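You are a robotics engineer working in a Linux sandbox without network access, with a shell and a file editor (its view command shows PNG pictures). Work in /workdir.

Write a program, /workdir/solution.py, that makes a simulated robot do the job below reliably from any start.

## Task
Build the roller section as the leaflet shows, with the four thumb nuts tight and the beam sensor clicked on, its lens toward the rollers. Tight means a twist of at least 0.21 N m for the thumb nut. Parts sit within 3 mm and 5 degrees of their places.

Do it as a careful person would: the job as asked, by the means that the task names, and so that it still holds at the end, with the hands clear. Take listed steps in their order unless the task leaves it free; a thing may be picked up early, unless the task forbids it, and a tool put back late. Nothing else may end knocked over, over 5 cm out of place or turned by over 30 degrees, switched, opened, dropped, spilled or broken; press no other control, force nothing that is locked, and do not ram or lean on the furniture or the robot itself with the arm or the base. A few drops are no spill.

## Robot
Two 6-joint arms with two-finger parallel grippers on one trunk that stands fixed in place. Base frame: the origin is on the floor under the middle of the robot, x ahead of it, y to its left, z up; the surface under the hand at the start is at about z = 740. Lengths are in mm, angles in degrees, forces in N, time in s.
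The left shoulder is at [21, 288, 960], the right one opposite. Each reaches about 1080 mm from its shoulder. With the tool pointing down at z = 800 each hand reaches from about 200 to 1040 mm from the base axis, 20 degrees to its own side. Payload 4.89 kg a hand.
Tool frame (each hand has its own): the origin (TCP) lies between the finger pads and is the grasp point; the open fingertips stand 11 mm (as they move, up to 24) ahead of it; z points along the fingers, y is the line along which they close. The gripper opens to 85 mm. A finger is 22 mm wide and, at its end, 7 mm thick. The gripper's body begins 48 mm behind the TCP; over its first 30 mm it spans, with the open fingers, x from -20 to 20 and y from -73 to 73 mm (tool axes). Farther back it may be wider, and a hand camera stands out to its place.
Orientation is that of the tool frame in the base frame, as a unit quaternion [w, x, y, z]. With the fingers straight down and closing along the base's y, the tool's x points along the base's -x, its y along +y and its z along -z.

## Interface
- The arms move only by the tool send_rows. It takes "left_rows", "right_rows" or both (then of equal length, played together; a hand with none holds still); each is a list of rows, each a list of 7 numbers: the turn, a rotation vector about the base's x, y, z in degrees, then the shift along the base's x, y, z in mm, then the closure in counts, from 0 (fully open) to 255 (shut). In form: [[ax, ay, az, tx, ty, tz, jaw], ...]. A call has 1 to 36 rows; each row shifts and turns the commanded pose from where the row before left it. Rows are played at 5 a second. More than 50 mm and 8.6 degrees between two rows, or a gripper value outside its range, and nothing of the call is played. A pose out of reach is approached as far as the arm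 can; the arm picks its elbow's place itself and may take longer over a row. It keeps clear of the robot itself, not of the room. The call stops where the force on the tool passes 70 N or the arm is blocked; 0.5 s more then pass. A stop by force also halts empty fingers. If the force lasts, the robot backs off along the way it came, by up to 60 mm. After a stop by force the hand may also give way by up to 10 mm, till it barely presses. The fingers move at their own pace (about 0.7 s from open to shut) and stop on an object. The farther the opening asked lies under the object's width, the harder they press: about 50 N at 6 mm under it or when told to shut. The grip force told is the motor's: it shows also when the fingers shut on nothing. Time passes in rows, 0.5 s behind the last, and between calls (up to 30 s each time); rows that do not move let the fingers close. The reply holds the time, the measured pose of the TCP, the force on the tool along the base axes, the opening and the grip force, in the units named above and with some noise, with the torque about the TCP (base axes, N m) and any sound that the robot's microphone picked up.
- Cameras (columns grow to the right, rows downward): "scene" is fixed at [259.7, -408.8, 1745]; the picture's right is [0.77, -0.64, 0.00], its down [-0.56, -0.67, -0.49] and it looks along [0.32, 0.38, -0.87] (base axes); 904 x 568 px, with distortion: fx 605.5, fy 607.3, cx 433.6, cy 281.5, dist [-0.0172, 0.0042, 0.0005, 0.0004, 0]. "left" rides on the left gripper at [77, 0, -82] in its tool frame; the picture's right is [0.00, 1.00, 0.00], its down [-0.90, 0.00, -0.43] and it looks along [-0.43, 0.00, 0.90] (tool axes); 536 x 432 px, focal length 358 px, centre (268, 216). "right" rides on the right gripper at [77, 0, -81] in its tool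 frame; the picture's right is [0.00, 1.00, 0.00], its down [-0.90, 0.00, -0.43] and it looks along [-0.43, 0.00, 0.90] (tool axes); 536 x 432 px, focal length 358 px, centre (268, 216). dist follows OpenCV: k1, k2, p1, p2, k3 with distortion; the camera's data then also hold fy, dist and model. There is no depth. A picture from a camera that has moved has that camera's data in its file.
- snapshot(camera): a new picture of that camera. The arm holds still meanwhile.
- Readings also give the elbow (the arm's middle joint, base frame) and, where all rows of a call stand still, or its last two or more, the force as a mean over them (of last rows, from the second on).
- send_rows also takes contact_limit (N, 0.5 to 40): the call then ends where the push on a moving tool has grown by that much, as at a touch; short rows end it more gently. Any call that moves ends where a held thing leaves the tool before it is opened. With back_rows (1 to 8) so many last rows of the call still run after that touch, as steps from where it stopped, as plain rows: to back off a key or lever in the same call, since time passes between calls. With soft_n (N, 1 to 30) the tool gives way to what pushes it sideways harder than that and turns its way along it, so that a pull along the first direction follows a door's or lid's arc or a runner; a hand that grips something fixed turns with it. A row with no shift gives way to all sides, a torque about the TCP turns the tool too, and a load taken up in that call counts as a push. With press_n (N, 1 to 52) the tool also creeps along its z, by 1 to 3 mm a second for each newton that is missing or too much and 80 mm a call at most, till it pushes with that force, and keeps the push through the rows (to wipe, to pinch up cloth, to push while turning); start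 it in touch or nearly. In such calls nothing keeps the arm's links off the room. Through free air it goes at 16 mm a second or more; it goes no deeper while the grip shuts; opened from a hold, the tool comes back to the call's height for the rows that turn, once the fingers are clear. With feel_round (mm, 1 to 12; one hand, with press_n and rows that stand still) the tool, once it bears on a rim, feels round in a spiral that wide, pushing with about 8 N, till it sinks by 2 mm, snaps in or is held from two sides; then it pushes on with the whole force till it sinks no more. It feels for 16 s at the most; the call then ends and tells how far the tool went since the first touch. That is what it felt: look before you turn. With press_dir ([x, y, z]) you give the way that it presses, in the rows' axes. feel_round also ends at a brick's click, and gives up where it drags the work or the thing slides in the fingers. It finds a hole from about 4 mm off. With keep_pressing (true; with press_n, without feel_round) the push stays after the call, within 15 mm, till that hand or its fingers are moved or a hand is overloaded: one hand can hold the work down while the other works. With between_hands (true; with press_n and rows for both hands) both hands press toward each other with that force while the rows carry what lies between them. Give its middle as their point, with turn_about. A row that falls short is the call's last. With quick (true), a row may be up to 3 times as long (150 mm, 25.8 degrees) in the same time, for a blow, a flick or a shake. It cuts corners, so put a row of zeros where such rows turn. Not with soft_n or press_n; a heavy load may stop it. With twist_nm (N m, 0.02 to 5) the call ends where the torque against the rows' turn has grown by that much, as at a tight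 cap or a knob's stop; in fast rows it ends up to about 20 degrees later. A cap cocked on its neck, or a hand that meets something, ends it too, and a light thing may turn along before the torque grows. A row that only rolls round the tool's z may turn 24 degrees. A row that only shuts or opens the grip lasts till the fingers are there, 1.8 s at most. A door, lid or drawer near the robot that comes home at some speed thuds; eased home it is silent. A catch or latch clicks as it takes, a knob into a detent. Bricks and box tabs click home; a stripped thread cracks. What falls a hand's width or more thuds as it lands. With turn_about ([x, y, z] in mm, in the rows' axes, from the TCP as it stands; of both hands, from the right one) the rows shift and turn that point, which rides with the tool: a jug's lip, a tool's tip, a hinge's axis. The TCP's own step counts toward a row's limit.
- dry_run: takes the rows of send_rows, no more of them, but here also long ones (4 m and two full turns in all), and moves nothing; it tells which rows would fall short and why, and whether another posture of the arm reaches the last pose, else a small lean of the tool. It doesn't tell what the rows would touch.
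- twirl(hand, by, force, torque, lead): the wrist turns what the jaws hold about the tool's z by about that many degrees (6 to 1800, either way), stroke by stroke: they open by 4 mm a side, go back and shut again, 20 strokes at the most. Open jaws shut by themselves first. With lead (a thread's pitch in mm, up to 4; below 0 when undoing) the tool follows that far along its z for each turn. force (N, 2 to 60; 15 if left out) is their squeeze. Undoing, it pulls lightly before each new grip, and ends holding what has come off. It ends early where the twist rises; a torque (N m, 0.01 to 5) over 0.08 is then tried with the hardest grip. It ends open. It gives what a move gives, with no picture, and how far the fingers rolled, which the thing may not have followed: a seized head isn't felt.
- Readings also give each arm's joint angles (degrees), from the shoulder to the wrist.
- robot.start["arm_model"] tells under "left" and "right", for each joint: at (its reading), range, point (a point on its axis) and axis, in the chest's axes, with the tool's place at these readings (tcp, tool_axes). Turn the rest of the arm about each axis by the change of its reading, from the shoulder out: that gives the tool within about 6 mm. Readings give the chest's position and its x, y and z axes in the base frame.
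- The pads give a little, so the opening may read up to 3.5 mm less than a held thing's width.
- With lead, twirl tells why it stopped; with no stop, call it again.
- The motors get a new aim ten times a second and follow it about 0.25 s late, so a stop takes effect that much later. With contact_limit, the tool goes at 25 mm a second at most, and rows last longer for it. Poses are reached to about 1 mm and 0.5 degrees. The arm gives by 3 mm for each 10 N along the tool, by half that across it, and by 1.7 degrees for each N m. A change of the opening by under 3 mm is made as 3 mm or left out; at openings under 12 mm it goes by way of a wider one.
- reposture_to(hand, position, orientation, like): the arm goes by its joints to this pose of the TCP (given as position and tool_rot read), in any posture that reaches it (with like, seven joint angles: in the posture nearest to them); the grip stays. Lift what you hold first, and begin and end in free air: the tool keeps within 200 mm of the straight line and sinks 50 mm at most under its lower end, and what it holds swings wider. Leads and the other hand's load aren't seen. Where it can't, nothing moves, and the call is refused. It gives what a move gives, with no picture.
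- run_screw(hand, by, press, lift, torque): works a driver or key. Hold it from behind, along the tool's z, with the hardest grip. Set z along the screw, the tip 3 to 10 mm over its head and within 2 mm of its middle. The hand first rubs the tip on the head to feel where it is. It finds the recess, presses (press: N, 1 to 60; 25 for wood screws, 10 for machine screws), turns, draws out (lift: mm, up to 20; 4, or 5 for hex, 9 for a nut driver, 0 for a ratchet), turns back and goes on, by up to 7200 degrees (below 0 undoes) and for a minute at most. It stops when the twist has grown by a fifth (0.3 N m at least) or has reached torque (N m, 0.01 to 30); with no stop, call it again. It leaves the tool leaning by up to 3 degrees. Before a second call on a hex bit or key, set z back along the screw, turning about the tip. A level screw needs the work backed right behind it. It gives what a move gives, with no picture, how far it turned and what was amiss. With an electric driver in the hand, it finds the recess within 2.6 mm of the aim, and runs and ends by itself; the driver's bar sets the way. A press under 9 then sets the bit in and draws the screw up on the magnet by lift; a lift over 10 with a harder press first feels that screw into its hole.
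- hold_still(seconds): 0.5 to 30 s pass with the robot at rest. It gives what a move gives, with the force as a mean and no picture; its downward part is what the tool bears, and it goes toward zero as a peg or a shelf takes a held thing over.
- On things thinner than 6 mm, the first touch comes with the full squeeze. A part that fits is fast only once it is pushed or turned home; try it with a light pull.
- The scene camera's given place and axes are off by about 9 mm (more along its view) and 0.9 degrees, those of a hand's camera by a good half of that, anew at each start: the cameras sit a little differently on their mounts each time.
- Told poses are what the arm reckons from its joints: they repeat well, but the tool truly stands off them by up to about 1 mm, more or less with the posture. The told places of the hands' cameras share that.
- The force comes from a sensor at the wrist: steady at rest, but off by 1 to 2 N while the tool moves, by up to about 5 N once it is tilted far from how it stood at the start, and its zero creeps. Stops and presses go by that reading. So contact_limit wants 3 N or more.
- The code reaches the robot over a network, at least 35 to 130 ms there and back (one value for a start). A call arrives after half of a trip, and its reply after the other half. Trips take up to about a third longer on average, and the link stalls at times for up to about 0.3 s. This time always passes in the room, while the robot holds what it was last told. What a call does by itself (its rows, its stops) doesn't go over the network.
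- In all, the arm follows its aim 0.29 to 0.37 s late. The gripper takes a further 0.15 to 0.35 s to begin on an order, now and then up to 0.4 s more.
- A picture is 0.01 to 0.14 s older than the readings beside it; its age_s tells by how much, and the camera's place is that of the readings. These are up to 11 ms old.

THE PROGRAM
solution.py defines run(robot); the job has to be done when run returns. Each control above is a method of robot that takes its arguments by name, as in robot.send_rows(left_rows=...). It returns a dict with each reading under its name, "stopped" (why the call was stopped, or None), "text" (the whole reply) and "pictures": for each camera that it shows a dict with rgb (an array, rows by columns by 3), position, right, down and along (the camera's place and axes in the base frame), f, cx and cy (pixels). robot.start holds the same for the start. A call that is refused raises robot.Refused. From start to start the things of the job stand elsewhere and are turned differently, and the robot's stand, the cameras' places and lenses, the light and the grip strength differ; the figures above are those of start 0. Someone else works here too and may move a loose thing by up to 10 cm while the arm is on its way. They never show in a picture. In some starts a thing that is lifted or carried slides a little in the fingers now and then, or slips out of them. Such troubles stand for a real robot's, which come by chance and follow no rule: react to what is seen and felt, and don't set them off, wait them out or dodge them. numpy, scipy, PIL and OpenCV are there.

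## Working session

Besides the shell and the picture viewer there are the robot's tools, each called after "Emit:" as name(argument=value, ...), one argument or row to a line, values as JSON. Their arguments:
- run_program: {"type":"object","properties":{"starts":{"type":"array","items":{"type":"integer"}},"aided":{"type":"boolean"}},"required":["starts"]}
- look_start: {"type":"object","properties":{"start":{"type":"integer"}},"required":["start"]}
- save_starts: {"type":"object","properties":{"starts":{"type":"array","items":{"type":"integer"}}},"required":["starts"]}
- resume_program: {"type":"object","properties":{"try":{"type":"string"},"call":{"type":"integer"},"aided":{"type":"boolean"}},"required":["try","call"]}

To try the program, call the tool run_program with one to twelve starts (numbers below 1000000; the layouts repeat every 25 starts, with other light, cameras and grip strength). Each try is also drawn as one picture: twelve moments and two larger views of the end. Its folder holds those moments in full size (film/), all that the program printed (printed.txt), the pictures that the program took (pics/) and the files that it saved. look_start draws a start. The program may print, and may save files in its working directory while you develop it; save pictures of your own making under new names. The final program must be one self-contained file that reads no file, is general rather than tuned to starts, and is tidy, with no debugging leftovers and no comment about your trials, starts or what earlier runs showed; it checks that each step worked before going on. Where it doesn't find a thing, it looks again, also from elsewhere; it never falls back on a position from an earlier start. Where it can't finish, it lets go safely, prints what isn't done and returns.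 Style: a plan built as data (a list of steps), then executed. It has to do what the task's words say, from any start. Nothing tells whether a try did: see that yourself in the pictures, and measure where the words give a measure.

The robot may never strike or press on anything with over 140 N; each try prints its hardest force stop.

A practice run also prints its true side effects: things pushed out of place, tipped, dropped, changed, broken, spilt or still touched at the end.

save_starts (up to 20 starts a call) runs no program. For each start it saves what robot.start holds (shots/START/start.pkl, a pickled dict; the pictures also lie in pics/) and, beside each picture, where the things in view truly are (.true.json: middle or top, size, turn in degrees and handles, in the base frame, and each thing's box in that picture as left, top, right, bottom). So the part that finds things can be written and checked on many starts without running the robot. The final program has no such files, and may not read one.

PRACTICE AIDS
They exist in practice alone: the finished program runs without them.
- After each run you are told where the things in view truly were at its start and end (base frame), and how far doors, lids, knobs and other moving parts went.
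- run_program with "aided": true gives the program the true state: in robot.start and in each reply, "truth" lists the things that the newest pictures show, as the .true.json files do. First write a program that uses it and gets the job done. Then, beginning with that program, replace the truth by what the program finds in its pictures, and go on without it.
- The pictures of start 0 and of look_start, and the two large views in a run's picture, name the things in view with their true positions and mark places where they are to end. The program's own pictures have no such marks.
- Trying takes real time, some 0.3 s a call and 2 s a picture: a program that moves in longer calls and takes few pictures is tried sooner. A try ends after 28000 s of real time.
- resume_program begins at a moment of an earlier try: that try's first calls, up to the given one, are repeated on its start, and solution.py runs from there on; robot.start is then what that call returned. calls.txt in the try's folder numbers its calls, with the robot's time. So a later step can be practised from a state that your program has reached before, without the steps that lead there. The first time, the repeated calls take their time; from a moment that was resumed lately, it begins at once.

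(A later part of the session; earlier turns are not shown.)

```bash
cd /workdir/dev; sed -n 231,400p src/50_plan.py; cat src/60_cell.py
```

```text
    def without(self, body):
        return Planner(self.hands, [other for other in self.bodies if other is not body], self.top)

    @cached_property
    def room(self):
        return Room(self.bodies, BENCH)

    def offer(self, kind, goals, most_tilt=58):
        """The offer of some goals, which come as pairs of a cost and a pose."""
        goals = sorted(goals, key=lambda entry: entry[0])

        @lru_cache(None)
        def best_goal(hand, i):
            best = (math.inf, None, None)
            for cost, goal in itertools.takewhile(lambda entry: entry[0] < best[0], goals):
                hold = best_hold(hand, grasps_of(kind)[i], goal, self.room, False, most_tilt)
                if cost + hold.cost < best[0]:
                    best = (cost + hold.cost, goal, hold)
            return best
        return best_goal

    def best_move(self, part, offer, best=None):
        """The cheapest move of a part that is not among the bodies, unless the best so far is cheaper."""
        if any(sinks_into(part, rise * Z, other) > 2.5 for other in near(part, self.bodies, 0) if other.loose
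               for rise in (6, 12, 20, 30)):
            return best
        for (i, grasp), hand in itertools.product(enumerate(grasps_of(part.kind)), self.hands):
            cost = grasp.cost + 30 * max(0.0, BELIEVED + 0.05 - part.trust)
            if best and cost + 1.5 > best.cost:
                break
            pick = best_hold(hand, grasp, part.pose, self.room, True)
            if cost + pick.cost < (best.cost if best else math.inf):
                onward, goal, place = offer(hand, i)
                if place:
                    cost += pick.cost + onward + np.linalg.norm(goal[:3, 3] - part.at) / 300
                    best = cheapest([best, Move(cost, part, hand, grasp, pick, goal, place)])
        return best

    def stages(self, kind):
        """Poses in which a part of the kind can be put down on free parts of the bench, left, middle and right."""
        bare = self.top * (self.room.maps[0][::COARSE_CELL, ::COARSE_CELL] < TABLE + 1)
        free = COARSE_CELL * cv2.distanceTransform(bare, cv2.DIST_L2, 3)
        x, y = BENCH[0][:, None, None] + COARSE_CELL * np.indices(free.shape)
        poses = []
        for rest in stage_turns(kind):
            model = Body(kind, moved(rest, -apply(rest, SHAPES[kind].corners)[:, 2].min() * Z))
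            half = int(model.radius / COARSE_CELL) + 1
            footprint = covered([model], (2 * half + 1,) * 2, around(model.at, half * COARSE_CELL), COARSE_CELL)
            clear = cv2.erode(free, footprint.astype(np.uint8), borderValue=0)
            merit = np.minimum(clear, 60) - 0.2 * np.maximum(x - 800, 0) - 0.04 * np.abs(y)
            for zone in (y > 200, np.abs(y) <= 200, y < -200):
                best = np.unravel_index(np.where(zone, merit, -np.inf).argmax(), merit.shape)
                if clear[best] > 15:
                    poses.append(moved(model.pose, (x[best], y[best], TABLE)))
        return poses

    def seat_offer(self, kind, seat):
        return self.offer(kind, [(0, seat)], MOST_TILT.get(kind, 58))

    def stage_offer(self, kind, cost=0.0, or_else=()):
        return self.offer(kind, [*or_else, *((cost, at) for at in self.stages(kind))])

    def relay_offer(self, kind):
        """The offer to pass a long part to the other hand, which then has it a quarter turn nearer to upright."""
        def leaning_in(hand, tool):
            return hand.strain(tool) if -tool[2, 2] > 0.5 and -hand.side * tool[1, 2] > 0.5 else math.inf

        def best_goal(hand, i):
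            giving, taker = grasps_of(kind)[i], next(other for other in self.hands if other is not hand)
            best = (math.inf, None, None)
            for (twin, _), yaw, roll in itertools.product(twins(), (0, 180), rolled(45, 135, 225, 315)):
                at = flat(*MEETING, yaw) @ roll
                first = 2 * EXTRA_MOVE + leaning_in(hand, at @ giving.tool)
                for grasp in itertools.takewhile(lambda grasp: first + grasp.cost < best[0], grasps_of(kind)):
                    if grasp.tool[2, 2] < giving.tool[2, 2] - 0.5:
                        cost = first + grasp.cost + leaning_in(taker, at @ twin @ grasp.tool)
                        if cost < best[0] and keep_apart((at, giving), (at @ twin, grasp)):
                            best = (cost, at, Relay(taker, grasp, twin))
            return best
        return best_goal

    def staged_offer(self, kind, offer):
        """The offer to put a part down where the given offer can be taken up next."""
        moves = (self.best_move(Body(kind, at), offer) for at in self.stages(kind))
        return self.offer(kind, [(move.cost + EXTRA_MOVE, move.part.pose) for move in moves if move])

    def first_move(self, parts, seat, later=None):
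        """The first of at most four moves that bring one of the parts to the seat.

        With later, the planner for the time when the seat is ready, it is a move to a free spot.
        """
        kind, onward, best = parts[0].kind, later or self, None
        offer = onward.seat_offer(kind, seat)
        for extra in range(4):
            offer = onward.staged_offer(kind, offer) if extra else offer
            for part in parts if extra or not later else ():
                best = self.without(part).best_move(part, offer, best)
            if best and best.cost < EXTRA_MOVE * (extra + 1.5):
                break
        return best

    def relay_move(self, parts):
        """A move that turns over a long part."""
        return cheapest(self.without(part).best_move(part, self.relay_offer(part.kind))
                        for part in parts if part.shape.long and part.pose[2, 2] < 0.8)

    def clearing_move(self, parts, seat, best):
        """A move that takes a loose part out of the way of one of the parts, unless the best so far is cheaper."""
        offer = self.stage_offer(parts[0].kind, EXTRA_MOVE, [(0, seat)])
        for part in parts:
            for other in near(part, self.bodies, 0):
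                planner = self.without(other)
                then = planner.without(part).best_move(part, offer) if other.loose and other not in parts else None
                if then and not (best and best.cost < then.cost + EXTRA_MOVE):
                    best = planner.best_move(other, self.stage_offer(other.kind, then.cost + EXTRA_MOVE / 2), best)
        return best

    def touch(self, part, by):
        """The cost, the hand and the tool pose with which to press on a part that is not among the bodies."""
        best, middle = (math.inf, None, None), np.median(part.shape.filling, 0)
        points = apply(part.pose, part.shape.filling)
        alongs = np.array([0, -0.4, 0.4, -0.8, 0.8] if part.shape.long else [0]) * part.shape.high[0]
        for along, lead, yaw, pitch in itertools.product(alongs, (0, 4, 8), (0, 90, 180, 270), (0, 25, 42)):
            spot = apply(part.pose, middle + along * X) + lead * unit(by)
            spot[2] = points[np.linalg.norm(points[:, :2] - spot[:2], axis=1) < 12, 2].max()
            tool = pointing(spot, heading(by) + yaw, pitch) @ shift(11 * (pitch > 0), 0, -tip_lead(0))
            for hand in self.hands:
                cost = 0.05 * abs(along) + 0.3 * lead + 0.15 * pitch + (yaw % 180 > 0) + hand.reluctance(tool)
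                cost += hand.strain(moved(tool, 25 * Z)) + hand.strain(moved(tool, by))
                for at in (tool, moved(tool, by)):
                    if cost < best[0]:
                        free = self.room.arm_overlap(hand, at) < 0
                        cost += self.room.tightness(apply(at, finger_points(0, 0))) / 4 if free else math.inf
                best = min(best, (cost, hand, tool), key=lambda entry: entry[0])
        return best

    def drag(self, part, best=None):
        """A drag after which the part is easier to grip, unless the best so far is cheaper. A roller rolls half the way."""
        planner, offer, axis = self.without(part), self.stage_offer(part.kind), level_heading(part.pose)
        for length, angle in itertools.product((20, 45), range(0, 360, 45)):
            by = goes = apply(turn(Z, axis + angle), length * X)
            if part.kind.endswith('roller') and angle % 180:
                if length > 20 or angle % 90:
                    continue
                goes = by / 2
            if any(sinks_into(part, share * goes, other) > max(0.0, sinks_into(part, 0, other)) + 0.7
                   for other in near(part, planner.bodies, length) for share in (0.25, 0.5, 0.75, 1)):
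                continue
            cost, hand, tool = planner.touch(part, by)
            cost += EXTRA_MOVE + 0.05 * length
            if cost < (best.cost if best else math.inf):
                then = planner.best_move(Body(part.kind, moved(part.pose, goes)), offer)
                best = cheapest([best, then and Drag(cost + then.cost, part, hand, tool, by, then.part.pose)])
        return best

    def next_move(self, parts, seat):
        best = self.first_move(parts, seat) or self.relay_move(parts)
        if not (best and best.pick.cost < TIGHT_PICK):
            best = self.clearing_move(parts, seat, best)
        for part in parts if not best else ():
            best = self.drag(part, best)
        return best

    def aside_move(self, part):
        return self.without(part).best_move(part, self.stage_offer(part.kind)) or self.drag(part)


def cheapest(moves):
    return min(filter(None, moves), key=lambda move: move.cost, default=None)


# ------------------------------------------------------------------------------------ the work cell

# Places of the left hand for looking over the bench, as x, y, z and pitch; the right hand's are mirrored.
PARKED = (450, 480, 1100)
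FAR_LOOKS = ((*PARKED, 0), (740, 480, 1090, 0), (880, 330, 1040, 10), (720, 130, 1070, 0), (470, 130, 1100, 0))
NEAR_LOOKS = tuple((x, y, z, pitch) for x, z, pitch, ys in ((570, 960, -8, (90, 300, 510)), (740, 970, -8, (510, 300, 90)),
                                                           (900, 970, 0, (90, 300, 510))) for y in ys)


class Cell:
    """The two hands, what is known to stand on the bench, and how the hands get about over it."""

    def __init__(self, robot):
        self.link = Link(robot)
        self.hands = [Hand(self.link, 'left'), Hand(self.link, 'right')]
        self.frame, self.others, self.seats, self.top = None, [], {}, None

    @property
    def bodies(self):
        return [self.frame, *self.others] if self.frame else []

    def loose(self, *kinds):
        return [body for body in self.others if body.kind in kinds and body.loose]

    def over_frame(self, part):
        return (np.abs(apply(inverse(self.frame.pose) @ part.pose, part.shape.filling)[:, :2]) < (187, 89)).all(1).any()

    def planner(self, coming=()):
        return Planner(self.hands, [*self.bodies, *coming], self.top)

    def seat(self, part):
        """Notes that the part now belongs to the frame."""
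        part.loose, self.seats[part] = False, inverse(self.frame.pose) @ part.pose

    def seated_at(self, seat):
        return next((part for part, at in self.seats.items() if np.linalg.norm((at - seat)[:3, 3]) < 10), None)

    def forget(self, part):
        self.others = [body for body in self.others if body is not part]
        self.seats.pop(part, None)

    def move_frame(self, to):
        self.frame.pose = to
        for body, seat in self.seats.items():
            body.pose = to @ seat

    def way_round(self, start, end):
        """Spots by which the shortest way between two points keeps off the rollers."""
        def length(via):
            line = apply(inverse(self.frame.pose), [start, *via, end])[:, :2]
            crosses = (np.abs(np.linspace(line[:-1], line[1:], 40)) < (190, 75)).all(2).sum()
            return np.linalg.norm(np.diff(line, axis=0), axis=1).sum() + 100 * crosses

        corners = apply(self.frame.pose, list(itertools.product((-235, 235), (-120, 120), [0])))
        ways = (via for count in range(3) for via in itertools.permutations(corners, count))
        return [spot[:2] for spot in min(ways, key=length)]

    def travel(self, hand, goal, load=None):
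        """Takes a hand, and what it carries, up over everything on the way and down to a pose.

        A nut is not carried over the rollers, for it would be lost between them.
        """
        room = Room([body for body in self.bodies if body is not load], BENCH, (22.0,), 4.0)
        points, via = [finger_points(0, round(hand.width)), BODY_POINTS], ()
        if load:
            points.append(apply(hand.held, np.vstack([load.shape.corners, load.shape.dots[::3, :3]])))
        if load and load.kind == 'thumb nut':
            via = self.way_round(*((tool @ hand.held)[:3, 3] for tool in (hand.tool, goal)))
        points, way = np.vstack(points), hand.way_to(goal, via)
        heights = np.maximum(room.maps[0], TABLE + 55)
        level = max(tool[2, 3] + room.overlap(apply(tool, points), heights) for tool in way)
        across = [hand.pulled_in(moved(tool, max(0.0, level - tool[2, 3]) * Z)) for tool in way]
        up = hand.upright_way(way[0], level) if level > way[0][2, 3] else []
        down = hand.upright_way(goal, level)[-2::-1] + [goal] if level > goal[2, 3] else []
        stopped = hand.go(*up, *across[1:], *down, rest=2)
        if stopped:
            raise Trouble(f'the {hand.name} hand was stopped on its way: {stopped}')

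    def park(self, hand):
        goal = pointing(np.multiply(PARKED, (1, hand.side, 1)))
        if np.abs(hand.tool - goal).max() > 5:
            self.travel(hand, goal)

    def use(self, hand):
        """Leaves the bench to one hand."""
        self.park(next(other for other in self.hands if other is not hand))

    def look(self, hand, tools):
        self.use(hand)
        hand.set_opening(85)
        views = []
        for tool in tools:
            self.travel(hand, hand.pulled_in(tool, 8.0))
            views.append(hand.snap())
        return views

    def sweep(self, places):
        return [view for hand in self.hands
                for view in self.look(hand, [pointing((x, y * hand.side, z), 0, pitch) for x, y, z, pitch in places])]

    def look_at(self, body, yaws, pitch=0.0):
        """Pictures of a body from those of some directions that the nearer hand can manage."""
        hand = self.hands[int(body.at[1] < 0)]
        tools = [hand.looking_at(body.at, 215 + 0.6 * body.radius, yaw, pitch)
                 for yaw in sorted((yaw + 180) % 360 - 180 for yaw in yaws)]
        return self.look(hand, [tool for tool in tools if hand.strain(hand.pulled_in(tool, 8.0)) < math.inf
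                                and hand.posture(tool).stretch < FULL_STRETCH + 80])

    def look_round(self, body):
        return self.look_at(body, level_heading(body.pose) + np.array([-125, -55, 55, 125]))

    def find_frame(self, views):
        for place in spot(views, 'frame', []):
            return Body('frame', place)
        raise Trouble('the frame is not to be seen')

    def calibrate_cameras(self, views):
        """Finds the frame, and from it how each camera sits. Gives the pictures taken for that."""
        rough, taken, poses = self.find_frame(views), [], []
        self.frame = rough
        for hand in self.hands:
            target = np.r_[rough.at[:2], TABLE + 40] + (0, 50 * hand.side, 0)
            own = self.look(hand, [hand.looking_at(target - (back, 0, 0), 290, yaw * hand.side, pitch)
                                   for yaw, pitch, back in ((0, 0, 0), (75, -10, 40), (-75, 20, 40))])
            taken += own
            own = [view for view in views if view.hand is hand][-2:] + own
            frame = Body('frame', poses[0] if poses else rough.pose)
            calibrate(hand, own, frame)
            frame.pose = right_way_round(frame, own)
            calibrate(hand, own, frame)
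            if belief(frame, own) < BELIEVED:
                raise Trouble('the frame does not match the pictures')
            poses.append(frame.pose)
        self.frame.pose = nudged(poses[0], offset(*poses) / 2)
        return taken

    def follow_frame(self, views):
        """Finds the frame again, wherever it stands now."""
        frame = Body('frame', self.frame.pose)
        fit(frame, best_views(frame, views, 4), LYING, list(self.seats))
        if belief(frame, best_views(frame, views, 4), list(self.seats)) < BELIEVED:
            frame = self.find_frame(views)
            if frame.pose[:3, 0] @ self.frame.pose[:3, 0] < 0:
                frame.pose = frame.pose @ turn(Z, 180)
            fit(frame, best_views(frame, views, 4), LYING, (), BY_COLOUR + FINE)
        self.move_frame(frame.pose)

    def missing(self, kind):
        return SEARCH[kind].count - sum(body.kind == kind for body in self.bodies)

    def hunt(self, kind, views):
        """Looks closely at the likeliest places of a missing part till it shows. Tells whether it did."""
        for guess in find_anywhere(views, kind, self.bodies)[:3]:
            views += self.look_round(guess)
            refine(guess, views, self.bodies, FALLEN / 3)
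            rivals = near(guess, find_anywhere(views, kind, self.bodies), -guess.radius)
            for part in distinct([guess, *rivals], self.bodies, BELIEVED):
                self.others.append(part)
                return True
        return False

    def survey(self):
        """Looks over the whole bench. Parts that are not where they should be are hunted for, if need be from nearer."""
        views, first = self.sweep(FAR_LOOKS), self.top is None
        if first:
            views += self.calibrate_cameras(views)
        else:
            self.follow_frame(views)
        self.others = [body for body in self.others if body in self.seats or confirm(body, views, self.bodies) > BELIEVED]
        for kind in filter(self.missing, SEARCH if first else FIXTURES):
            self.others += find(views, kind, self.missing(kind), self.bodies)
        for places in ((), NEAR_LOOKS):
            views += self.sweep(places) if places and any(map(self.missing, PARTS)) else []
            for kind in PARTS:
                while self.missing(kind) and self.hunt(kind, views):
                    pass
        for sensor in self.loose('beam sensor'):
            orient(sensor, views)
        self.top = bench_top(views, self.others)
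```

```bash
cd /workdir/dev; cat src/70_work.py
```

```text
# ------------------------------------------------------------------------------------ handling parts

SNAG, SHOULDER = (2.5, 0.22), 12
SLIPS = [shift(z=20) @ slip @ shift(z=-20)
         for slip in (shift(), shift(x=7), shift(x=-7), shift(z=6), turn(Y, 7), turn(Y, -7))]
SLIDES = [side * length for length in range(16, 110, 11) for side in (-1, 1)]


def snags(hand, free):
    """Whether a held part bears on something. At one end of a long part that shows mostly in the torque."""
    return (abs(hand.load - free) > SNAG).any()


def passes_mouth(hand, entry, level, free):
    return hand.lower(level + entry.mouth - 4, entry.touch, rest=3) < 2.5 and not snags(hand, free)


def onto_bench(hand, entry, level, _):
    return hand.lower(level, entry.touch, beyond=3) < 2.5


def into_slots(hand, entry, level, free):
    return passes_mouth(hand, entry, level, free) and onto_bench(hand, entry, level, free)


def onto_studs(hand, entry, level, free):
    """The studs have shoulders below their tops, over which a bar has to be wiggled."""
    if not passes_mouth(hand, entry, level, free):
        return False
    hand.lower(level + entry.mouth - SHOULDER + 2, entry.touch)
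    for radius in (2.0, 1.6, 1.2):
        hand.wiggle(radius, 6)
        for wider in (2.6, 1.8, 3.2, 2.4):
            if snags(hand, free):
                hand.wiggle(wider)
        if snags(hand, free):
            return False
    for _ in range(3):
        if onto_bench(hand, entry, level, free):
            return True
        hand.wiggle(1.6)
    return False


def onto_peg(hand, entry, level, free):
    if not onto_bench(hand, entry, level, free):
        hand.press(6, feel_round=3)
    return abs(hand.tool[2, 3] - level) < 2.5


# How a part goes into its seat: the way down, which tells whether it got there, from how high, how far
# aside it has to be for the camera to see the seat, how true its ends have to be, the height at which
# they enter, the force that ends the way down, and how far above its seat it then rests.
Entry = namedtuple('Entry', 'descend hover peek tolerance mouth touch rest')
ENTRIES = {
    'lane roller': Entry(into_slots, 30, 0, 0.8, 13, 8, 0),
    'brake roller': Entry(into_slots, 30, 0, 0.8, 13, 8, 0),
    'keeper bar': Entry(onto_studs, 58, 28, 0.45, 48, 10, 0),
    'guide rail': Entry(onto_studs, 50, 28, 0.45, 40, 10, 0),
    'thumb nut': Entry(onto_peg, 36, 0, 0.4, None, 4, 5.5),
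    'end stop': Entry(into_slots, 42, 0, 0.8, 29, 10, 0),
    'beam sensor': Entry(onto_peg, 24, 0, 0.45, None, 5, 1.2),
}
ON_BENCH = Entry(onto_bench, 30, 0, 3.0, None, 5, 0)
SEARCH_STEPS = ((0, 0, 0), (0, 0, 0), (0.7, 0, 0), (-0.7, 0, 0), (0, 0.7, 0), (0, -0.7, 0))
DRAG_PRESS = 6
FRAME_PLAY = np.array([1, 1, 0.3, 0.05, 0.05, 0.2])
HELD_FAST, SLID = np.array([1, 0.3, 0.15, 0.1, 0.1, 0.2]), np.array([5, 0.3, 4, 0.5, 4, 0.5])


def holds(move):
    return move.hand.jaw == 255 and abs(move.hand.width - move.grasp.width) < 3


def check_grip(move):
    if not holds(move):
        raise Trouble(f'the {move.part.kind} is not between the fingers')


def take(cell, move):
    """Looks at the part from above, grips it and lifts it. Gives up if the look calls for another grasp."""
    hand, part, grasp, pick = move.hand, move.part, move.grasp, move.pick
    cell.use(hand)
    hand.set_opening(pick.opening)
    cell.travel(hand, hand.pulled_in(moved(part.pose @ pick.twin @ grasp.tool, 65 * Z)))
    before = part.pose
    if confirm(part, [hand.snap()], cell.bodies) < 0.3:
        raise Trouble(f'the {part.kind} is not where it was')
    if strayed(part, before) > 2.5:
        room = Room([body for body in cell.bodies if body is not part], around(part.at, 400))
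        if best_hold(hand, grasp._replace(taken=[(pick.twin, 0)]), part.pose, room, True).cost > pick.cost + 6:
            return False
    tool = part.pose @ pick.twin @ grasp.tool
    hand.go(moved(tool, 26 * Z), rest=1)
    hand.settle(moved(tool, 26 * Z), [(0, 0, 20)], 0.6 if pick.cost > 4 else 1.5)
    free = hand.load
    if hand.lower(tool[2, 3], 6) < 2.5:
        hand.grip(0)
    if not holds(move):
        hand.failed_at.append(tool)
        hand.grip(pick.opening)
        raise Trouble(f'the fingers do not get round the {part.kind}')
    hand.held = shift(*(inverse(hand.tool) @ tool)[:3, 3] * (1, 0, 1)) @ inverse(grasp.tool)
    if cell.over_frame(part):
        draw_back(hand, tool[2, 3] + 50, free)
    else:
        hand.rise(25)
    check_grip(move)
    return True


def sight_in_hand(move, view):
    """Notes how the part sits in the fingers: about as before, unless the picture shows that it has slid or pivoted.

    Tells whether it sits well enough to be fitted.
    """
    part, held, fits = move.part, move.hand.held, []
    long = part.shape.long
    leeway = SLID if long else in_own_axes(SLID, inverse(move.grasp.tool))
    guesses = [(held, leeway if long else in_own_axes(HELD_FAST, inverse(move.grasp.tool)), 5, 0)]
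    guesses += [(slip @ held, leeway, 14, 0.2) for slip in SLIPS]
    guesses += [(held @ shift(slide), leeway, 14, 0.2 + abs(slide) / 1000) for slide in SLIDES if long]
    for guess, leeway, reach, doubt in guesses:
        seen = Body(part.kind, view.tool @ guess)
        fit(seen, [view], leeway, (), rounds(Edges.by_contrast, reach, (reach + 4) // 2, 4) + FINE)
        for _ in range(2 * long):
            fit(seen, [view], leeway, (), rounds(Edges.by_contrast, 5) + FINE)
        fits.append(((support(seen, [view]) or 0) + belief(seen, [view]) - doubt, inverse(view.tool) @ seen.pose))
        if fits[-1][0] > 1.3:
            break
    part.trust, seen = max(fits, key=lambda entry: entry[0])
    if part.trust > 0.6:
        move.hand.held = seen
    part.pose = view.tool @ move.hand.held
    return part.trust > (1.0 if long else 0.6) and abs(apply(move.grasp.tool @ seen, (0, 0, 0))[0]) < 15


def sight_frame(cell, view, held_part):
    """Refines where the frame is, as the hand over it reckons."""
    frame, covers = Body('frame', cell.frame.pose), [held_part, *cell.seats]
    fit(frame, [view], FRAME_PLAY, covers, rounds(Edges.by_contrast, 4) + FINE)
    frame.trust = support(frame, [view], covers)
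    if frame.trust is not None:
        if frame.trust < 0.3:
            raise Trouble('the frame is not where it was')
        cell.move_frame(frame.pose)
    return frame.trust


def draw_back(hand, height, free):
    """Wiggles a held part up to a height. Lets go of it if it sticks."""
    for _ in range(math.ceil((height - hand.tool[2, 3]) / 10)):
        hand.wiggle(1.3, -10)
        if free[0] - hand.load[0] > 9:
            hand.wiggle(1.3, 10)
            hand.grip(hand.width + 8)
            raise Trouble('the part sticks on its way back')


def put(cell, move, seat=None):
    """Carries the held part over its goal, lines it up by sight and lowers it till it rests there."""
    hand, part = move.hand, move.part
    entry = ON_BENCH if seat is None else ENTRIES[part.kind]
    ends = np.outer((-0.8, 0.8), part.shape.high * X) + part.shape.low * Z
    peek = math.copysign(entry.peek, move.goal[:3, 1] @ (hand.base - move.goal[:3, 3])) * move.goal[:3, 1]
    droop = 0.16 * part.shape.high[0] * part.shape.long

    def aim():
        return (move.goal if seat is None else cell.frame.pose @ seat) @ move.place.twin @ inverse(hand.held)

    cell.travel(hand, moved(aim(), entry.hover * Z + peek), part)
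    for aside in SEARCH_STEPS:
        free = hand.weigh()
        check_grip(move)
        view = hand.snap()
        sits_well = sight_in_hand(move, view)
        if seat is not None:
            if not sits_well:
                raise Trouble(f'the {part.kind} sits askew in the fingers')
            sight_frame(cell, view, part)
        above = moved(aim(), entry.hover * Z + aside)
        hand.go(moved(hand.tool, 0.4 * entry.peek * Z), moved(above, (4 + 0.3 * entry.peek) * Z), above, rest=2)
        hand.settle(above, apply(hand.held, ends), entry.tolerance)
        entered = entry.descend(hand, entry, aim()[2, 3] + entry.rest, free)
        check_grip(move)
        if entered:
            part.pose = moved(aim() @ hand.held, entry.rest * Z)
            return
        draw_back(hand, above[2, 3] + droop, free)
        hand.go(moved(hand.tool, peek), rest=2)
    hand.failed_at.append(aim())
    raise Trouble(f'the {part.kind} does not go into its place')


def draw_off(hand, grasp):
    hand.grip(grasp.width + 2 * RELAY_GAP)
    hand.go(hand.tool @ shift(z=-110))


def pass_on(cell, move):
    """Holds the part out to the other hand and leaves it to that. Gives the move as that hand goes on with it."""
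    giver, part, (taker, grasp, twin) = move.hand, move.part, move.place
    cell.travel(giver, move.goal @ inverse(giver.held), part)
    check_grip(move)
    sight_in_hand(move, giver.snap())
    if not keep_apart((giver.tool @ inverse(move.grasp.tool), move.grasp), (part.pose @ twin, grasp), room=MEETING_ROOM / 2):
        raise Trouble(f'the {part.kind} has slid too far in the fingers')
    onward, tool = move._replace(hand=taker, grasp=grasp), part.pose @ twin @ grasp.tool
    taker.set_opening(grasp.width + 2 * RELAY_GAP)
    cell.travel(taker, tool @ shift(z=-110))
    if not (taker.go(tool @ shift(z=-35)) or taker.go(tool, step=4, rest=1, contact_limit=6)):
        taker.grip(0)
    if not holds(onward):
        draw_off(taker, grasp)
        raise Trouble(f'the {taker.name} hand does not get hold of the {part.kind}')
    taker.held = inverse(grasp.tool)
    draw_off(giver, move.grasp)
    return onward


def drag(cell, move):
    """Presses the shut fingers on a part, draws it along and finds it again."""
    hand, part = move.hand, move.part
    cell.use(hand)
    hand.set_opening(0)
    cell.travel(hand, moved(move.tool, 25 * Z))
    hand.failed_at.append(move.tool)
    if hand.lower(move.tool[2, 3], 4, beyond=4) > 4:
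        raise Trouble(f'the fingers do not get onto the {part.kind}')
    hand.send([np.zeros(6)] * 4 + [np.r_[0, 0, 0, move.by / 12]] * 12, press_n=DRAG_PRESS, press_dir=[0, 0, -1])
    hand.rise(45)
    cell.forget(part)
    if not cell.hunt(part.kind, cell.look_round(Body(part.kind, move.goal))):
        raise Trouble(f'the {part.kind} is lost from sight')


def let_go(move):
    move.hand.grip(move.place.opening)
    move.hand.rise(45)


def strayed(body, before):
    """How far the body's corners are at most from where they were at another pose."""
    return np.linalg.norm(apply(body.pose, body.shape.corners) - apply(before, body.shape.corners), axis=1).max()


def lies_there(cell, part, views):
    seen, others = Body(part.kind, part.pose), near(part, cell.bodies)
    fit(seen, views, (2, 2, 1, 0.01, 0.5, 0.5), others)
    part.trust = support(seen, views, others) or 0.0
    return part.trust > 0.4 and strayed(seen, part.pose) < 3


def lay_in(cell, move):
    """Lets go and checks in a picture, and if need be in more from elsewhere, that the part stays."""
    let_go(move)
    part = move.part
    if not (lies_there(cell, part, [move.hand.snap()]) or lies_there(cell, part, cell.look_round(part))):
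        raise Trouble(f'the {part.kind} has not stayed in its place')


def click_on(cell, move):
    """Presses the sensor onto its peg, harder and harder till it snaps in."""
    for force in (20, 32, 44, 52, 52):
        if 'snap' not in cell.link.sounds:
            move.hand.press(force)
    if 'snap' not in cell.link.sounds:
        move.hand.rise(30)
        raise Trouble('the sensor does not click on')
    move.part.pose = moved(move.part.pose, -ENTRIES[move.part.kind].rest * Z)
    lay_in(cell, move)


# ------------------------------------------------------------------------------------ tightening

SNUG, TIGHT = 0.2, 0.45
THREAD_PITCH, MOST_TURNS, NUT_OPENING = 1.0, 10, 38
Stroke = namedtuple('Stroke', 'cost hand grasp start span')


def best_stroke(cell, nut):
    """The hand, the grasp and the range of angles at which a nut on its stud is best turned."""
    room = Room([body for body in cell.bodies if body is not nut], around(nut.at, 400))
    phases, strokes = [nut.pose @ turn(Z, -22.5 * i) for i in range(16)], []
    for hand, grasp in itertools.product(cell.hands, grasps_of(nut.kind)):
        costs = np.array([best_hold(hand, grasp._replace(put=[(shift(), 0)]), at, room, False, MOST_TILT[nut.kind]).cost
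                          for at in phases])
        rolls = np.array([hand.posture(at @ grasp.tool).roll for at in phases])
        cost = grasp.cost + np.linalg.norm(hand.tool[:3, 3] - nut.at) / 300
        for first, count in itertools.product(range(0, 16, 2), range(2, 14, 2)):
            passed = np.arange(first, first + count + 1) % 16
            if np.abs(np.diff(rolls[passed])).max() < 90:
                strokes.append(Stroke(cost + costs[passed].max() + 10 / count, hand, grasp, phases[first], 22.5 * count))
    if cheapest(strokes).cost == math.inf:
        raise Trouble('there is no room to turn the nut')
    return cheapest(strokes)


def turn_once(stroke, axis):
    """One stroke about the vertical through a point. Gives how far it went and whether the nut is tight.

    Once the nut is snug the stroke goes on in small steps, between which the twist is read at rest.
    """
    hand = stroke.hand
    step = 22.5 if -hand.tool[2, 2] > 0.995 else 7.5

    def twist():
        return hand.reading('ft_torque')[2] + np.cross(hand.tool[:3, 3] - axis, hand.reading('contact_force'))[2] / 1000

    def spin(degrees, sink=0.0, **options):
        count = max(1, math.ceil(abs(degrees) / step))
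        return hand.send([np.array([0, 0, degrees, 0, 0, -sink]) / count] * count, quick=True,
                         turn_about=[*map(float, axis - hand.tool[:3, 3])], **options)

    def angle():
        return (heading((stroke.start @ stroke.grasp.tool)[:3, 1]) - heading(hand.tool[:3, 1]) + 40) % 360 - 40

    idle, tight = twist(), False
    hand.grip(0)
    if abs(hand.width - stroke.grasp.width) > 3:
        raise Trouble('the nut is not between the fingers')
    spin(-stroke.span, 1.5, twist_nm=SNUG)
    for _ in range(int((stroke.span - angle()) / 5)):
        spin(-5)
        if twist() - idle > TIGHT:
            tight = True
            break
    hand.grip(NUT_OPENING)
    done = angle()
    if not tight:
        spin(done)
    return done, tight


def run_down(cell, nut, seat):
    """Turns a nut down its stud stroke by stroke till it is tight, and checks that it is right down."""
    stroke, turns = best_stroke(cell, nut), 0.0
    hand, tool = stroke.hand, stroke.start @ stroke.grasp.tool
    height = cell.seats[nut][2, 3] - seat[2, 3]
    cell.use(hand)
    hand.set_opening(NUT_OPENING)
    cell.travel(hand, moved(tool, 24 * Z))
    if hand.lower(tool[2, 3] + 3, 6) > 2.5:
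        raise Trouble('something is in the way at the nut')
    while turns < MOST_TURNS:
        start = moved(tool, -min(height, THREAD_PITCH * turns) * Z)
        hand.go(moved(start, 3 * Z), start, step=8, rest=1)
        done, tight = turn_once(stroke, nut.at)
        turns += done / 360
        if tight:
            nut.pose = moved(stroke.start @ turn(Z, -done), -height * Z)
            cell.seat(nut)
            hand.rise(45)
            if not lies_there(cell, nut, [hand.snap()]):
                raise Trouble('the nut jams before it is right down')
            return
    raise Trouble('the nut does not get tight')
```

```bash
cd /workdir/dev; cat src/80_job.py dbg.py p2.py; cat x17.py
```

```text
# ------------------------------------------------------------------------------------ the job

# A step does something with a part of a kind, whose seat is given in the frame's axes.
Step = namedtuple('Step', 'title action kind seat finish')
ATTEMPTS, MOST_MOVES, BRAKE_SLOT = 7, 10, 6


def carry(cell, move, step=None):
    """Makes one move: to the seat of a step, or else to a free spot of the bench.

    After any trouble the part is laid down, if it is still held, and has to be found anew.
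    """
    origin = move.part.pose
    try:
        if isinstance(move, Drag):
            drag(cell, move)
        elif take(cell, move):
            cell.link.sounds = ''
            if isinstance(move.place, Relay):
                move, origin = pass_on(cell, move), None
                set_down(cell, move, origin)
            else:
                put(cell, move, step and step.seat)
                if step:
                    step.finish(cell, move)
                    cell.seat(move.part)
                else:
                    let_go(move)
    except Trouble:
        cell.forget(move.part)
        if isinstance(move, Move) and holds(move):
            set_down(cell, move, origin)
        raise


def set_down(cell, move, origin):
    """Lays a held part on a free spot, or else back where it came from."""
    cell.use(move.hand)
    offer = cell.planner().without(move.part).stage_offer(move.part.kind)
    _, goal, place = offer(move.hand, [grasp is move.grasp for grasp in grasps_of(move.part.kind)].index(True))
    if not place and origin is None:
        raise Trouble(f'there is no room to put the {move.part.kind} down')
    move = move._replace(goal=goal, place=place) if place else move._replace(goal=origin, place=move.pick)
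    put(cell, move)
    let_go(move)


def parts_for(cell, step):
    """The loose parts that may serve a step; of these, any that lie on the frame come first."""
    parts = cell.loose(step.kind)
    if not parts:
        raise Trouble(f'no loose {step.kind} is to be seen')
    if step.kind == 'beam sensor':
        lens = parts[0].pose[:3, 1]
        orient(parts[0], cell.look_at(parts[0], heading(lens) + np.array([200, 20]), 10) if abs(lens[2]) < 0.5 else [])
    return list(filter(cell.over_frame, parts)) or parts


def sits_in(cell, part, step):
    """Whether a part that counts as loose has in fact come to rest in the step's seat."""
    miss = inverse(cell.frame.pose @ step.seat) @ part.pose
    if step.finish is click_on and not (miss[0, 0] > 0.99 and 'snap' in cell.link.sounds):
        return False
    aligned = miss[2, 2] > 0.998 and (not part.shape.long or abs(miss[0, 0]) > 0.9997)
    return aligned and np.linalg.norm(miss[:2, 3]) < 2.5 and -2 < miss[2, 3] < ENTRIES[step.kind].rest + 2


def fit_part(cell, step, _):
    """Brings a part to the step's seat, by way of the bench if it needs another grasp or more room."""
    for _ in range(MOST_MOVES):
        parts, goal, planner = parts_for(cell, step), cell.frame.pose @ step.seat, cell.planner()
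        for part in parts:
            if sits_in(cell, part, step):
                return cell.seat(part)
        strays = (part for part in cell.loose(*PARTS) if part not in parts and cell.over_frame(part))
        move = cheapest(map(planner.aside_move, strays)) or planner.next_move(parts, goal)
        if not move:
            raise Trouble(f'no grasp brings a {step.kind} to its place')
        carry(cell, move, step if move.goal is goal else None)
        if not move.part.loose:
            return
    raise Trouble(f'the {step.kind} takes too many moves')


def fetch_early(cell, step, coming):
    """Brings a part out from behind the frame now, if the parts that go on before it would wall it in."""
    before = itertools.takewhile(lambda other: other.kind != step.kind, (s for s in coming if s.action is fit_part))
    later = cell.planner([Body(other.kind, cell.frame.pose @ other.seat) for other in before])
    parts, goal = cell.loose(step.kind), cell.frame.pose @ step.seat
    move = later.first_move(parts, goal) if parts else None
    if parts and not (move and move.pick.cost < 6):
        move = cell.planner().first_move(parts, goal, later) or cell.planner().relay_move(parts)
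        if move:
            carry(cell, move)


def tighten(cell, step, coming):
    """Tightens the nut in the step's seat. After any trouble it has to be found, and maybe put on, anew."""
    if not cell.seated_at(step.seat):
        fit_part(cell, step, coming)
    nut = cell.seated_at(step.seat)
    try:
        run_down(cell, nut, step.seat)
    except Trouble:
        cell.forget(nut)
        raise


def build_plan():
    """The leaflet's steps, in its order."""
    def fitting(title, kind, x, y, z, yaw=0, finish=lay_in):
        return Step(title, fit_part, kind, flat(x, y, z, yaw), finish)

    sides = (('far', SIDE_Y), ('near', -SIDE_Y))
    nuts = [fitting(f'{side} {end} thumb nut', 'thumb nut', x, y, 90)
            for side, y in sides for end, x in (('left', -STUD_X), ('right', STUD_X))]
    stop = fitting('end stop', 'end stop', STOP_X, 0, 43.5, 90)
    sensor = fitting('beam sensor', 'beam sensor', PEG_X, SIDE_Y, 66, 180, click_on)
    return [
        *(fitting(f'lane roller in slot {slot}', 'lane roller', x, 0, 36, 90)
          for slot, x in enumerate(SLOTS, 1) if slot != BRAKE_SLOT),
        fitting(f'brake roller in slot {BRAKE_SLOT}', 'brake roller', SLOTS[BRAKE_SLOT - 1], 0, 36, 90),
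        *(step._replace(title=f'{step.title} within reach', action=fetch_early) for step in (stop, sensor)),
        *(fitting(f'{side} keeper bar', 'keeper bar', 0, y, 50) for side, y in sides),
        *(fitting(f'{side} guide rail', 'guide rail', 0, y, 68) for side, y in sides),
        *(step for nut in nuts for step in (nut, nut._replace(title=f'{nut.title} tight', action=tighten))),
        stop,
        sensor,
    ]


def get_clear(hand):
    """Lowers onto the bench what the hand may still hold, lets go and rises."""
    if hand.jaw == 255 and hand.width > 3:
        hand.lower(TABLE + 20, 5)
    if hand.tool[2, 3] < TABLE + 200:
        hand.grip(hand.width + 8)
        hand.rise(45)


def carry_out(cell, step, coming):
    """Tries a step, and after any trouble looks the bench over and tries again. Tells whether it is done."""
    for attempt in range(ATTEMPTS):
        try:
            if attempt:
                for hand in cell.hands:
                    get_clear(hand)
            if attempt or cell.top is None:
                cell.survey()
            step.action(cell, step, coming)
            return True
        except Trouble as trouble:
            print(f'{step.title}: {trouble}')
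    return False


def run(robot):
    cell, plan = Cell(robot), build_plan()
    while plan and carry_out(cell, plan[0], plan[1:]):
        plan.pop(0)
    print('Not done: ' + ', '.join(step.title for step in plan) if plan else 'The roller section is built.')
    for hand in cell.hands:
        try:
            get_clear(hand)
            cell.park(hand)
        except Trouble as trouble:
            print(f'The {hand.name} hand is not parked: {trouble}')


import pickle,time,traceback
np.set_printoptions(precision=2, suppress=True, linewidth=200)
LOG=open('log.txt','w'); PICS=[]; NCALL=[0]; CELL=[]
def say(*a): print(*a,file=LOG,flush=True)
_call=Link.call
def call(self,control,**k):
    r=_call(self,control,**k); NCALL[0]+=1
    if control=='snapshot':
        h=k['camera']; p=dict(r['pictures'][h]); p['name']=h; p['truth']=r.get('truth'); p['rgb']=cv2.imencode('.jpg',p['rgb'],[1,96,cv2.IMWRITE_JPEG_SAMPLING_FACTOR,cv2.IMWRITE_JPEG_SAMPLING_FACTOR_444])[1]
        p['tcp']=np.array(self.readings[h+'_position']); p['width']=self.readings[h+'_grip_width']
        if CELL and CELL[0].frame: p['bodies']=[(b.kind,b.pose,b.loose) for b in CELL[0].bodies]; p['mount']=CELL[0].hands[h=='right'].mount
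        say('  #%d snap'%NCALL[0],len(PICS),h); PICS.append(p)
    else:
        h=k.get('hand') or ('left' if 'left_rows' in k else 'right')
        rows=k.get(h+'_rows'); o={a:b for a,b in k.items() if not a.endswith('_rows') and a not in('hand','turn_about')}
        extra=[l[:200] for l in r['text'].split('\n') if not l.startswith(('left','right','chest','time_s','joints allow'))]
        say('  #%d'%NCALL[0],h[0],len(rows or ()),np.array(rows)[:,:6].sum(0).round(1) if rows else '',o or '','->',r[h+'_position'],'t',r['time_s'],'F',r[h+'_contact_force'],'T',r[h+'_ft_torque'],'w',r[h+'_grip_width'],*extra)
    return r
Link.call=call
def wrap(name,before=None,after=None):
    f=globals()[name]
    def g(*a,**k):
        s=before(*a,**k) if before else None
        try: r=f(*a,**k)
        except Trouble as t: say('!',name,t); raise
        finally:
            if after: after(s,locals().get('r'),*a,**k)
        return r
    globals()[name]=g
def gd(g): return '%d/%d'%(-(g.tool@shift(z=20))[0,3],round(math.degrees(math.atan2(g.tool[0,2],-g.tool[2,2]))))
def _c(cell,m,seat=None):
    if isinstance(m,Drag): return say('DRAG #%d'%NCALL[0],m.part.kind,m.part.at.round(),'by',m.by.round(),m.hand.name,'tool',m.tool[:3,3].round(),m.tool[:3,2],'cost%.0f'%m.cost)
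    t=m.part.pose@m.pick.twin@m.grasp.tool
    if isinstance(m.place,Relay): return say('RELAY #%d'%NCALL[0],m.part.kind,m.part.at.round(),'up',m.part.pose[2,:3],m.hand.name,gd(m.grasp),'->',gd(m.place.grasp),'cost%.0f pk%.1f'%(m.cost,m.pick.cost))
    say('MOVE #%d t%.0f'%(NCALL[0],cell.hands[0].link.readings['time_s']),m.part.kind,m.part.at.round(),'->',m.goal[:3,3].round(),'seat' if seat else 'STAGE up %s %s'%(m.part.pose[2,:3].round(1),m.goal[2,:3].round(1)),m.hand.name,gd(m.grasp),'roll%.0f cost%.0f pk%.1f o%d pl%.1f o%d'%(math.degrees(math.asin(t[2,1])),m.cost,m.pick.cost,m.pick.opening,m.place.cost,m.place.opening))
wrap('carry',_c)
wrap('confirm',lambda p,v,k:p.pose,lambda s,r,p,v,k:(len(v)==1 or p.trust<BELIEVED) and say(' sight',p.kind[:5],offset(s,p.pose),'%.2f'%p.trust))
wrap('sight_in_hand',None,lambda s,r,m,v:say(' inhand',offset(inverse(m.grasp.tool),m.hand.held),'%.2f'%m.part.trust,r))
wrap('find_anywhere',lambda *a:time.process_time(),lambda s,r,v,k,kn:say(' anywhere',k,len(v),*['| %s %s %.2f'%(b.at.round(),b.pose[2,:3].round(1),b.trust) for b in (r or [])[:2]],'%.0fs'%(time.process_time()-s)))
wrap('set_down',lambda *a:say(' SET DOWN'))
wrap('sight_frame',lambda c,v,p:c.frame.pose,lambda s,r,c,v,p:say(' frame',offset(s,c.frame.pose),r))
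_lw=Hand.lower
def lower(h,*a,**k): f=h.load; r=_lw(h,*a,**k); say(' lower %.1f'%r,h.load-f); return r
Hand.lower=lower
wrap('draw_back',lambda *a:say(' DRAW BACK'))
_wg=Hand.wiggle
def wiggle(h,r,s=0): _wg(h,r,s); say(' wiggle',r,s,h.load)
Hand.wiggle=wiggle
wrap('turn_once',lambda s,a:NCALL[0],lambda n,r,s,a:r and (r[1] or NCALL[0]-n>4) and say(' turn',np.array(r),NCALL[0]-n))
wrap('lies_there',None,lambda s,r,c,p,v:say(' lies',len(v),r,'%.2f'%p.trust))
wrap('best_stroke',None,lambda s,r,*a:r and say(' stroke #%d'%NCALL[0],r.hand.name,gd(r.grasp),r.span,'%.1f'%r.cost))
wrap('orient',lambda b,v:b.pose,lambda s,r,b,v:say(' orient',len(v),offset(s,b.pose)[3:],'%.2f'%lens_evidence(b.pose,v)))
_set=Hand.settle
def settle(self,*a): n=NCALL[0]; r=_set(self,*a); say(' settle %.2f in %d'%(r,NCALL[0]-n)); return r
Hand.settle=settle
_ci=Cell.__init__
def ci(self,r): _ci(self,r); CELL.append(self)
Cell.__init__=ci
STATES={}; RESUME=None
_bp=build_plan
def build_plan():
    plan=_bp()
    return plan[RESUME['i']:] if RESUME else plan
_fp=fit_part
def fit_part(cell,step,rest):
    i=[s.title for s in _bp()].index(step.title)
    STATES[NCALL[0]]=pickle.dumps(dict(i=i,n=NCALL[0],frame=cell.frame.pose,others=[(b.kind,b.pose,b.loose,cell.seats.get(b)) for b in cell.others],top=cell.top,hands=[(h.mount,h.jaw) for h in cell.hands],model=cell.hands[0].link.robot.start['arm_model']))
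    say('STEP #%d'%NCALL[0],step.title); return _fp(cell,step,rest)
_sv=Cell.survey
def survey(c):
    if RESUME and c.frame is None:
        c.frame=Body('frame',RESUME['frame']); c.top=RESUME['top']; NCALL[0]=RESUME['n']
        for k,q,l,s in RESUME['others']:
            b=Body(k,q); b.loose=l; c.others.append(b)
            if s is not None: c.seats[b]=s
        for h,(m,j) in zip(c.hands,RESUME['hands']): h.mount,h.jaw=m,j
    else:
        _sv(c); say('FOUND #%d'%NCALL[0],'short',list(filter(c.missing,PARTS)),'frame',c.frame.at,round(heading(c.frame.pose[:3,0]),2),'low',[(b.kind[:5],float('%.2f'%b.trust)) for b in c.others if b.trust<.45 and b.loose])
Cell.survey=survey
_run=run
def run(robot):
    t=time.time()
    if RESUME: robot.start.setdefault('arm_model',RESUME['model'])
    try: _run(robot)
    except Exception: say(traceback.format_exc()); print(traceback.format_exc()[-400:])
    finally:
        say('END real %.0f cpu %.0f'%(time.time()-t,time.process_time()),time.ctime(t),'MB',__import__('resource').getrusage(0).ru_maxrss//1024); pickle.dump(PICS,open('pics.pkl','wb')); pickle.dump(STATES,open('states.pkl','wb'))
"""planner on fallen parts"""
from p1 import *
import random
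def chain(H,B,bench,part,goal):
    out=[]
    for it in range(8):
        pl=Planner(H,B,bench); m=pl.next_move([part],goal)
        if not m: return out+['NONE']
        if isinstance(m,Drag): out.append('drag%.0f'%m.cost); part.pose=m.goal
        elif isinstance(m.place,Relay):
            r=m.place; i=[g is r.grasp for g in grasps_of(part.kind)].index(True)
            c,g,pl_=pl.without(part).stage_offer(part.kind)(r.hand,i)
            out.append('relay%.0f'%m.cost)
            if g is None: return out+['NOSTAGE']
            part.pose=g
        else:
            out.append('%s%.0f/%.0f'%('seat' if m.goal is goal else 'stage' if m.part is part else 'clear',m.cost,m.pick.cost)); m.part.pose=m.goal
            if m.goal is goal: return out
    return out+['LOOP']
RESTS={'thumb nut':[turn(X,180),turn(X,90)],'guide rail':rolled(90,-90,180,0),'end stop':rolled(90,-90),'lane roller':rolled(0),'keeper bar':rolled(0),'beam sensor':[turn(X,90),turn(X,180),turn(Y,90),turn(Y,-90)]}
kind=sys.argv[1]; random.seed(int(sys.argv[3]))
for n in range(int(sys.argv[2])):
    s=random.randrange(20); H,B=world(s); F=B[0].pose
    idx=random.choice([i for i,(k,_) in enumerate(SEATS) if k==kind])
    for k,seat in SEATS[:idx]:
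        c=[b for b in B if b.kind==k and b.loose]
        if c: c[0].pose=F@seat; c[0].loose=False
    part=[b for b in B if b.kind==kind and b.loose][0]; goal=F@SEATS[idx][1]
    hs=np.full((BENCH[1]-BENCH[0]).astype(int),TABLE,np.float32)
    for b in B:
        if b is not part: b.draw_top(hs,BENCH[0])
    while 1:
        t=random.random(); p=part.at*(1-t)+goal[:3,3]*t+np.random.RandomState(random.randrange(9999)).normal(0,30,3)
        y0=heading(part.pose[:3,0]); dy=(heading(goal[:3,0])-y0+90)%180-90
        rest=random.choice(RESTS[kind]); q=settled(kind,flat(p[0],p[1],TABLE,y0+t*dy+random.gauss(0,10) if part.shape.long else random.uniform(0,360)),rest,hs)
        pts=apply(q.pose,q.shape.filling); c=(pts[:,:2]-BENCH[0]).round().astype(int); touch=pts[pts[:,2]-hs[c[:,0],c[:,1]]<1.5]
        if len(touch)>2 and (touch[:,:2].min(0)<q.at[:2]+3).all() and (touch[:,:2].max(0)>q.at[:2]-3).all() and abs(q.pose[2,0])<.4+(not q.shape.long): break
    part.pose=q.pose; t0=time.time(); d=apply(inverse(F),part.at).round(); up=part.pose[2,:3].round(1)
    print(s,kind[:5],d,up,*chain(H,B,TOPS[s],part,goal),'%.0fs'%(time.time()-t0),flush=True)

# drop experiment
import random
def fake_drop(cell,move,goal):
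    hand=move.hand; rows=[]
    _go=hand.go
    def go(*goals,**k): rows.extend(hand.rows_through(goals))
    hand.go=go; cell.travel(hand,goal,move.part); del hand.go
    n=min(len(rows)-2,random.choice([0,1,2,3,4,5,6,7,8,10,12,14]))
    R=[[*map(float,r),255] for r in rows[:n+3]]
    for r in R[max(0,n-1):]: r[6]=int(255*(1-(move.grasp.width+6)/85.3))
    hand.jaw=R[-1][6]
    hand.link.call('send_rows',**{hand.name+'_rows':R}); return n
def _run(robot):
    cell=Cell(robot); cell.survey(); random.seed(int(cell.frame.at[0]*10))
    plan=[s for s in _bp() if s.action is fit_part]
    nseat=random.choice([0,3,8])
    rollers=plan[:8]; rest=plan[8:]; random.shuffle(rest)
    todo=[(s,False) for s in rollers[:nseat]]+[(s,True) for s in rollers[nseat:nseat+3]]+[(s,True) for s in rest]
    for step,drop in todo:
        try:
            if not drop: fit_part(cell,step,[]); continue
            parts=[p for p in cell.loose(step.kind) if not any(o.loose and o.at[2]>p.at[2]+4 and np.linalg.norm(o.at-p.at)<120 and o.kind.endswith('roller') and p.kind=='keeper bar' for o in cell.others)]
            if not parts: continue
            goal=cell.frame.pose@step.seat
            move=cell.planner().first_move(parts,goal)
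            if not move or move.pick.cost>8 or not take(cell,move): continue
            hand=move.hand
            n=fake_drop(cell,move,moved(move.goal@move.place.twin@move.grasp.tool,ENTRIES[step.kind].hover*Z))
            at=hand.tool[:3,3].copy(); cell.others.remove(move.part); hand.rise(60)
            i0=len(PICS); cell.look_at(np.r_[(hand.tool@inverse(move.grasp.tool))[:2,3],TABLE+20],(-70,0,70),300)
            say('DROP',step.kind,'row',n,'at',at,'from',move.part.at.round(),'pics',i0,len(PICS))
        except Trouble as t:
            say('! skip',t)
            for h in cell.hands: get_clear(h)
    say('SWEEP',len(PICS)); cell.sweep(FAR_LOOKS); cell.sweep(NEAR_LOOKS)
```

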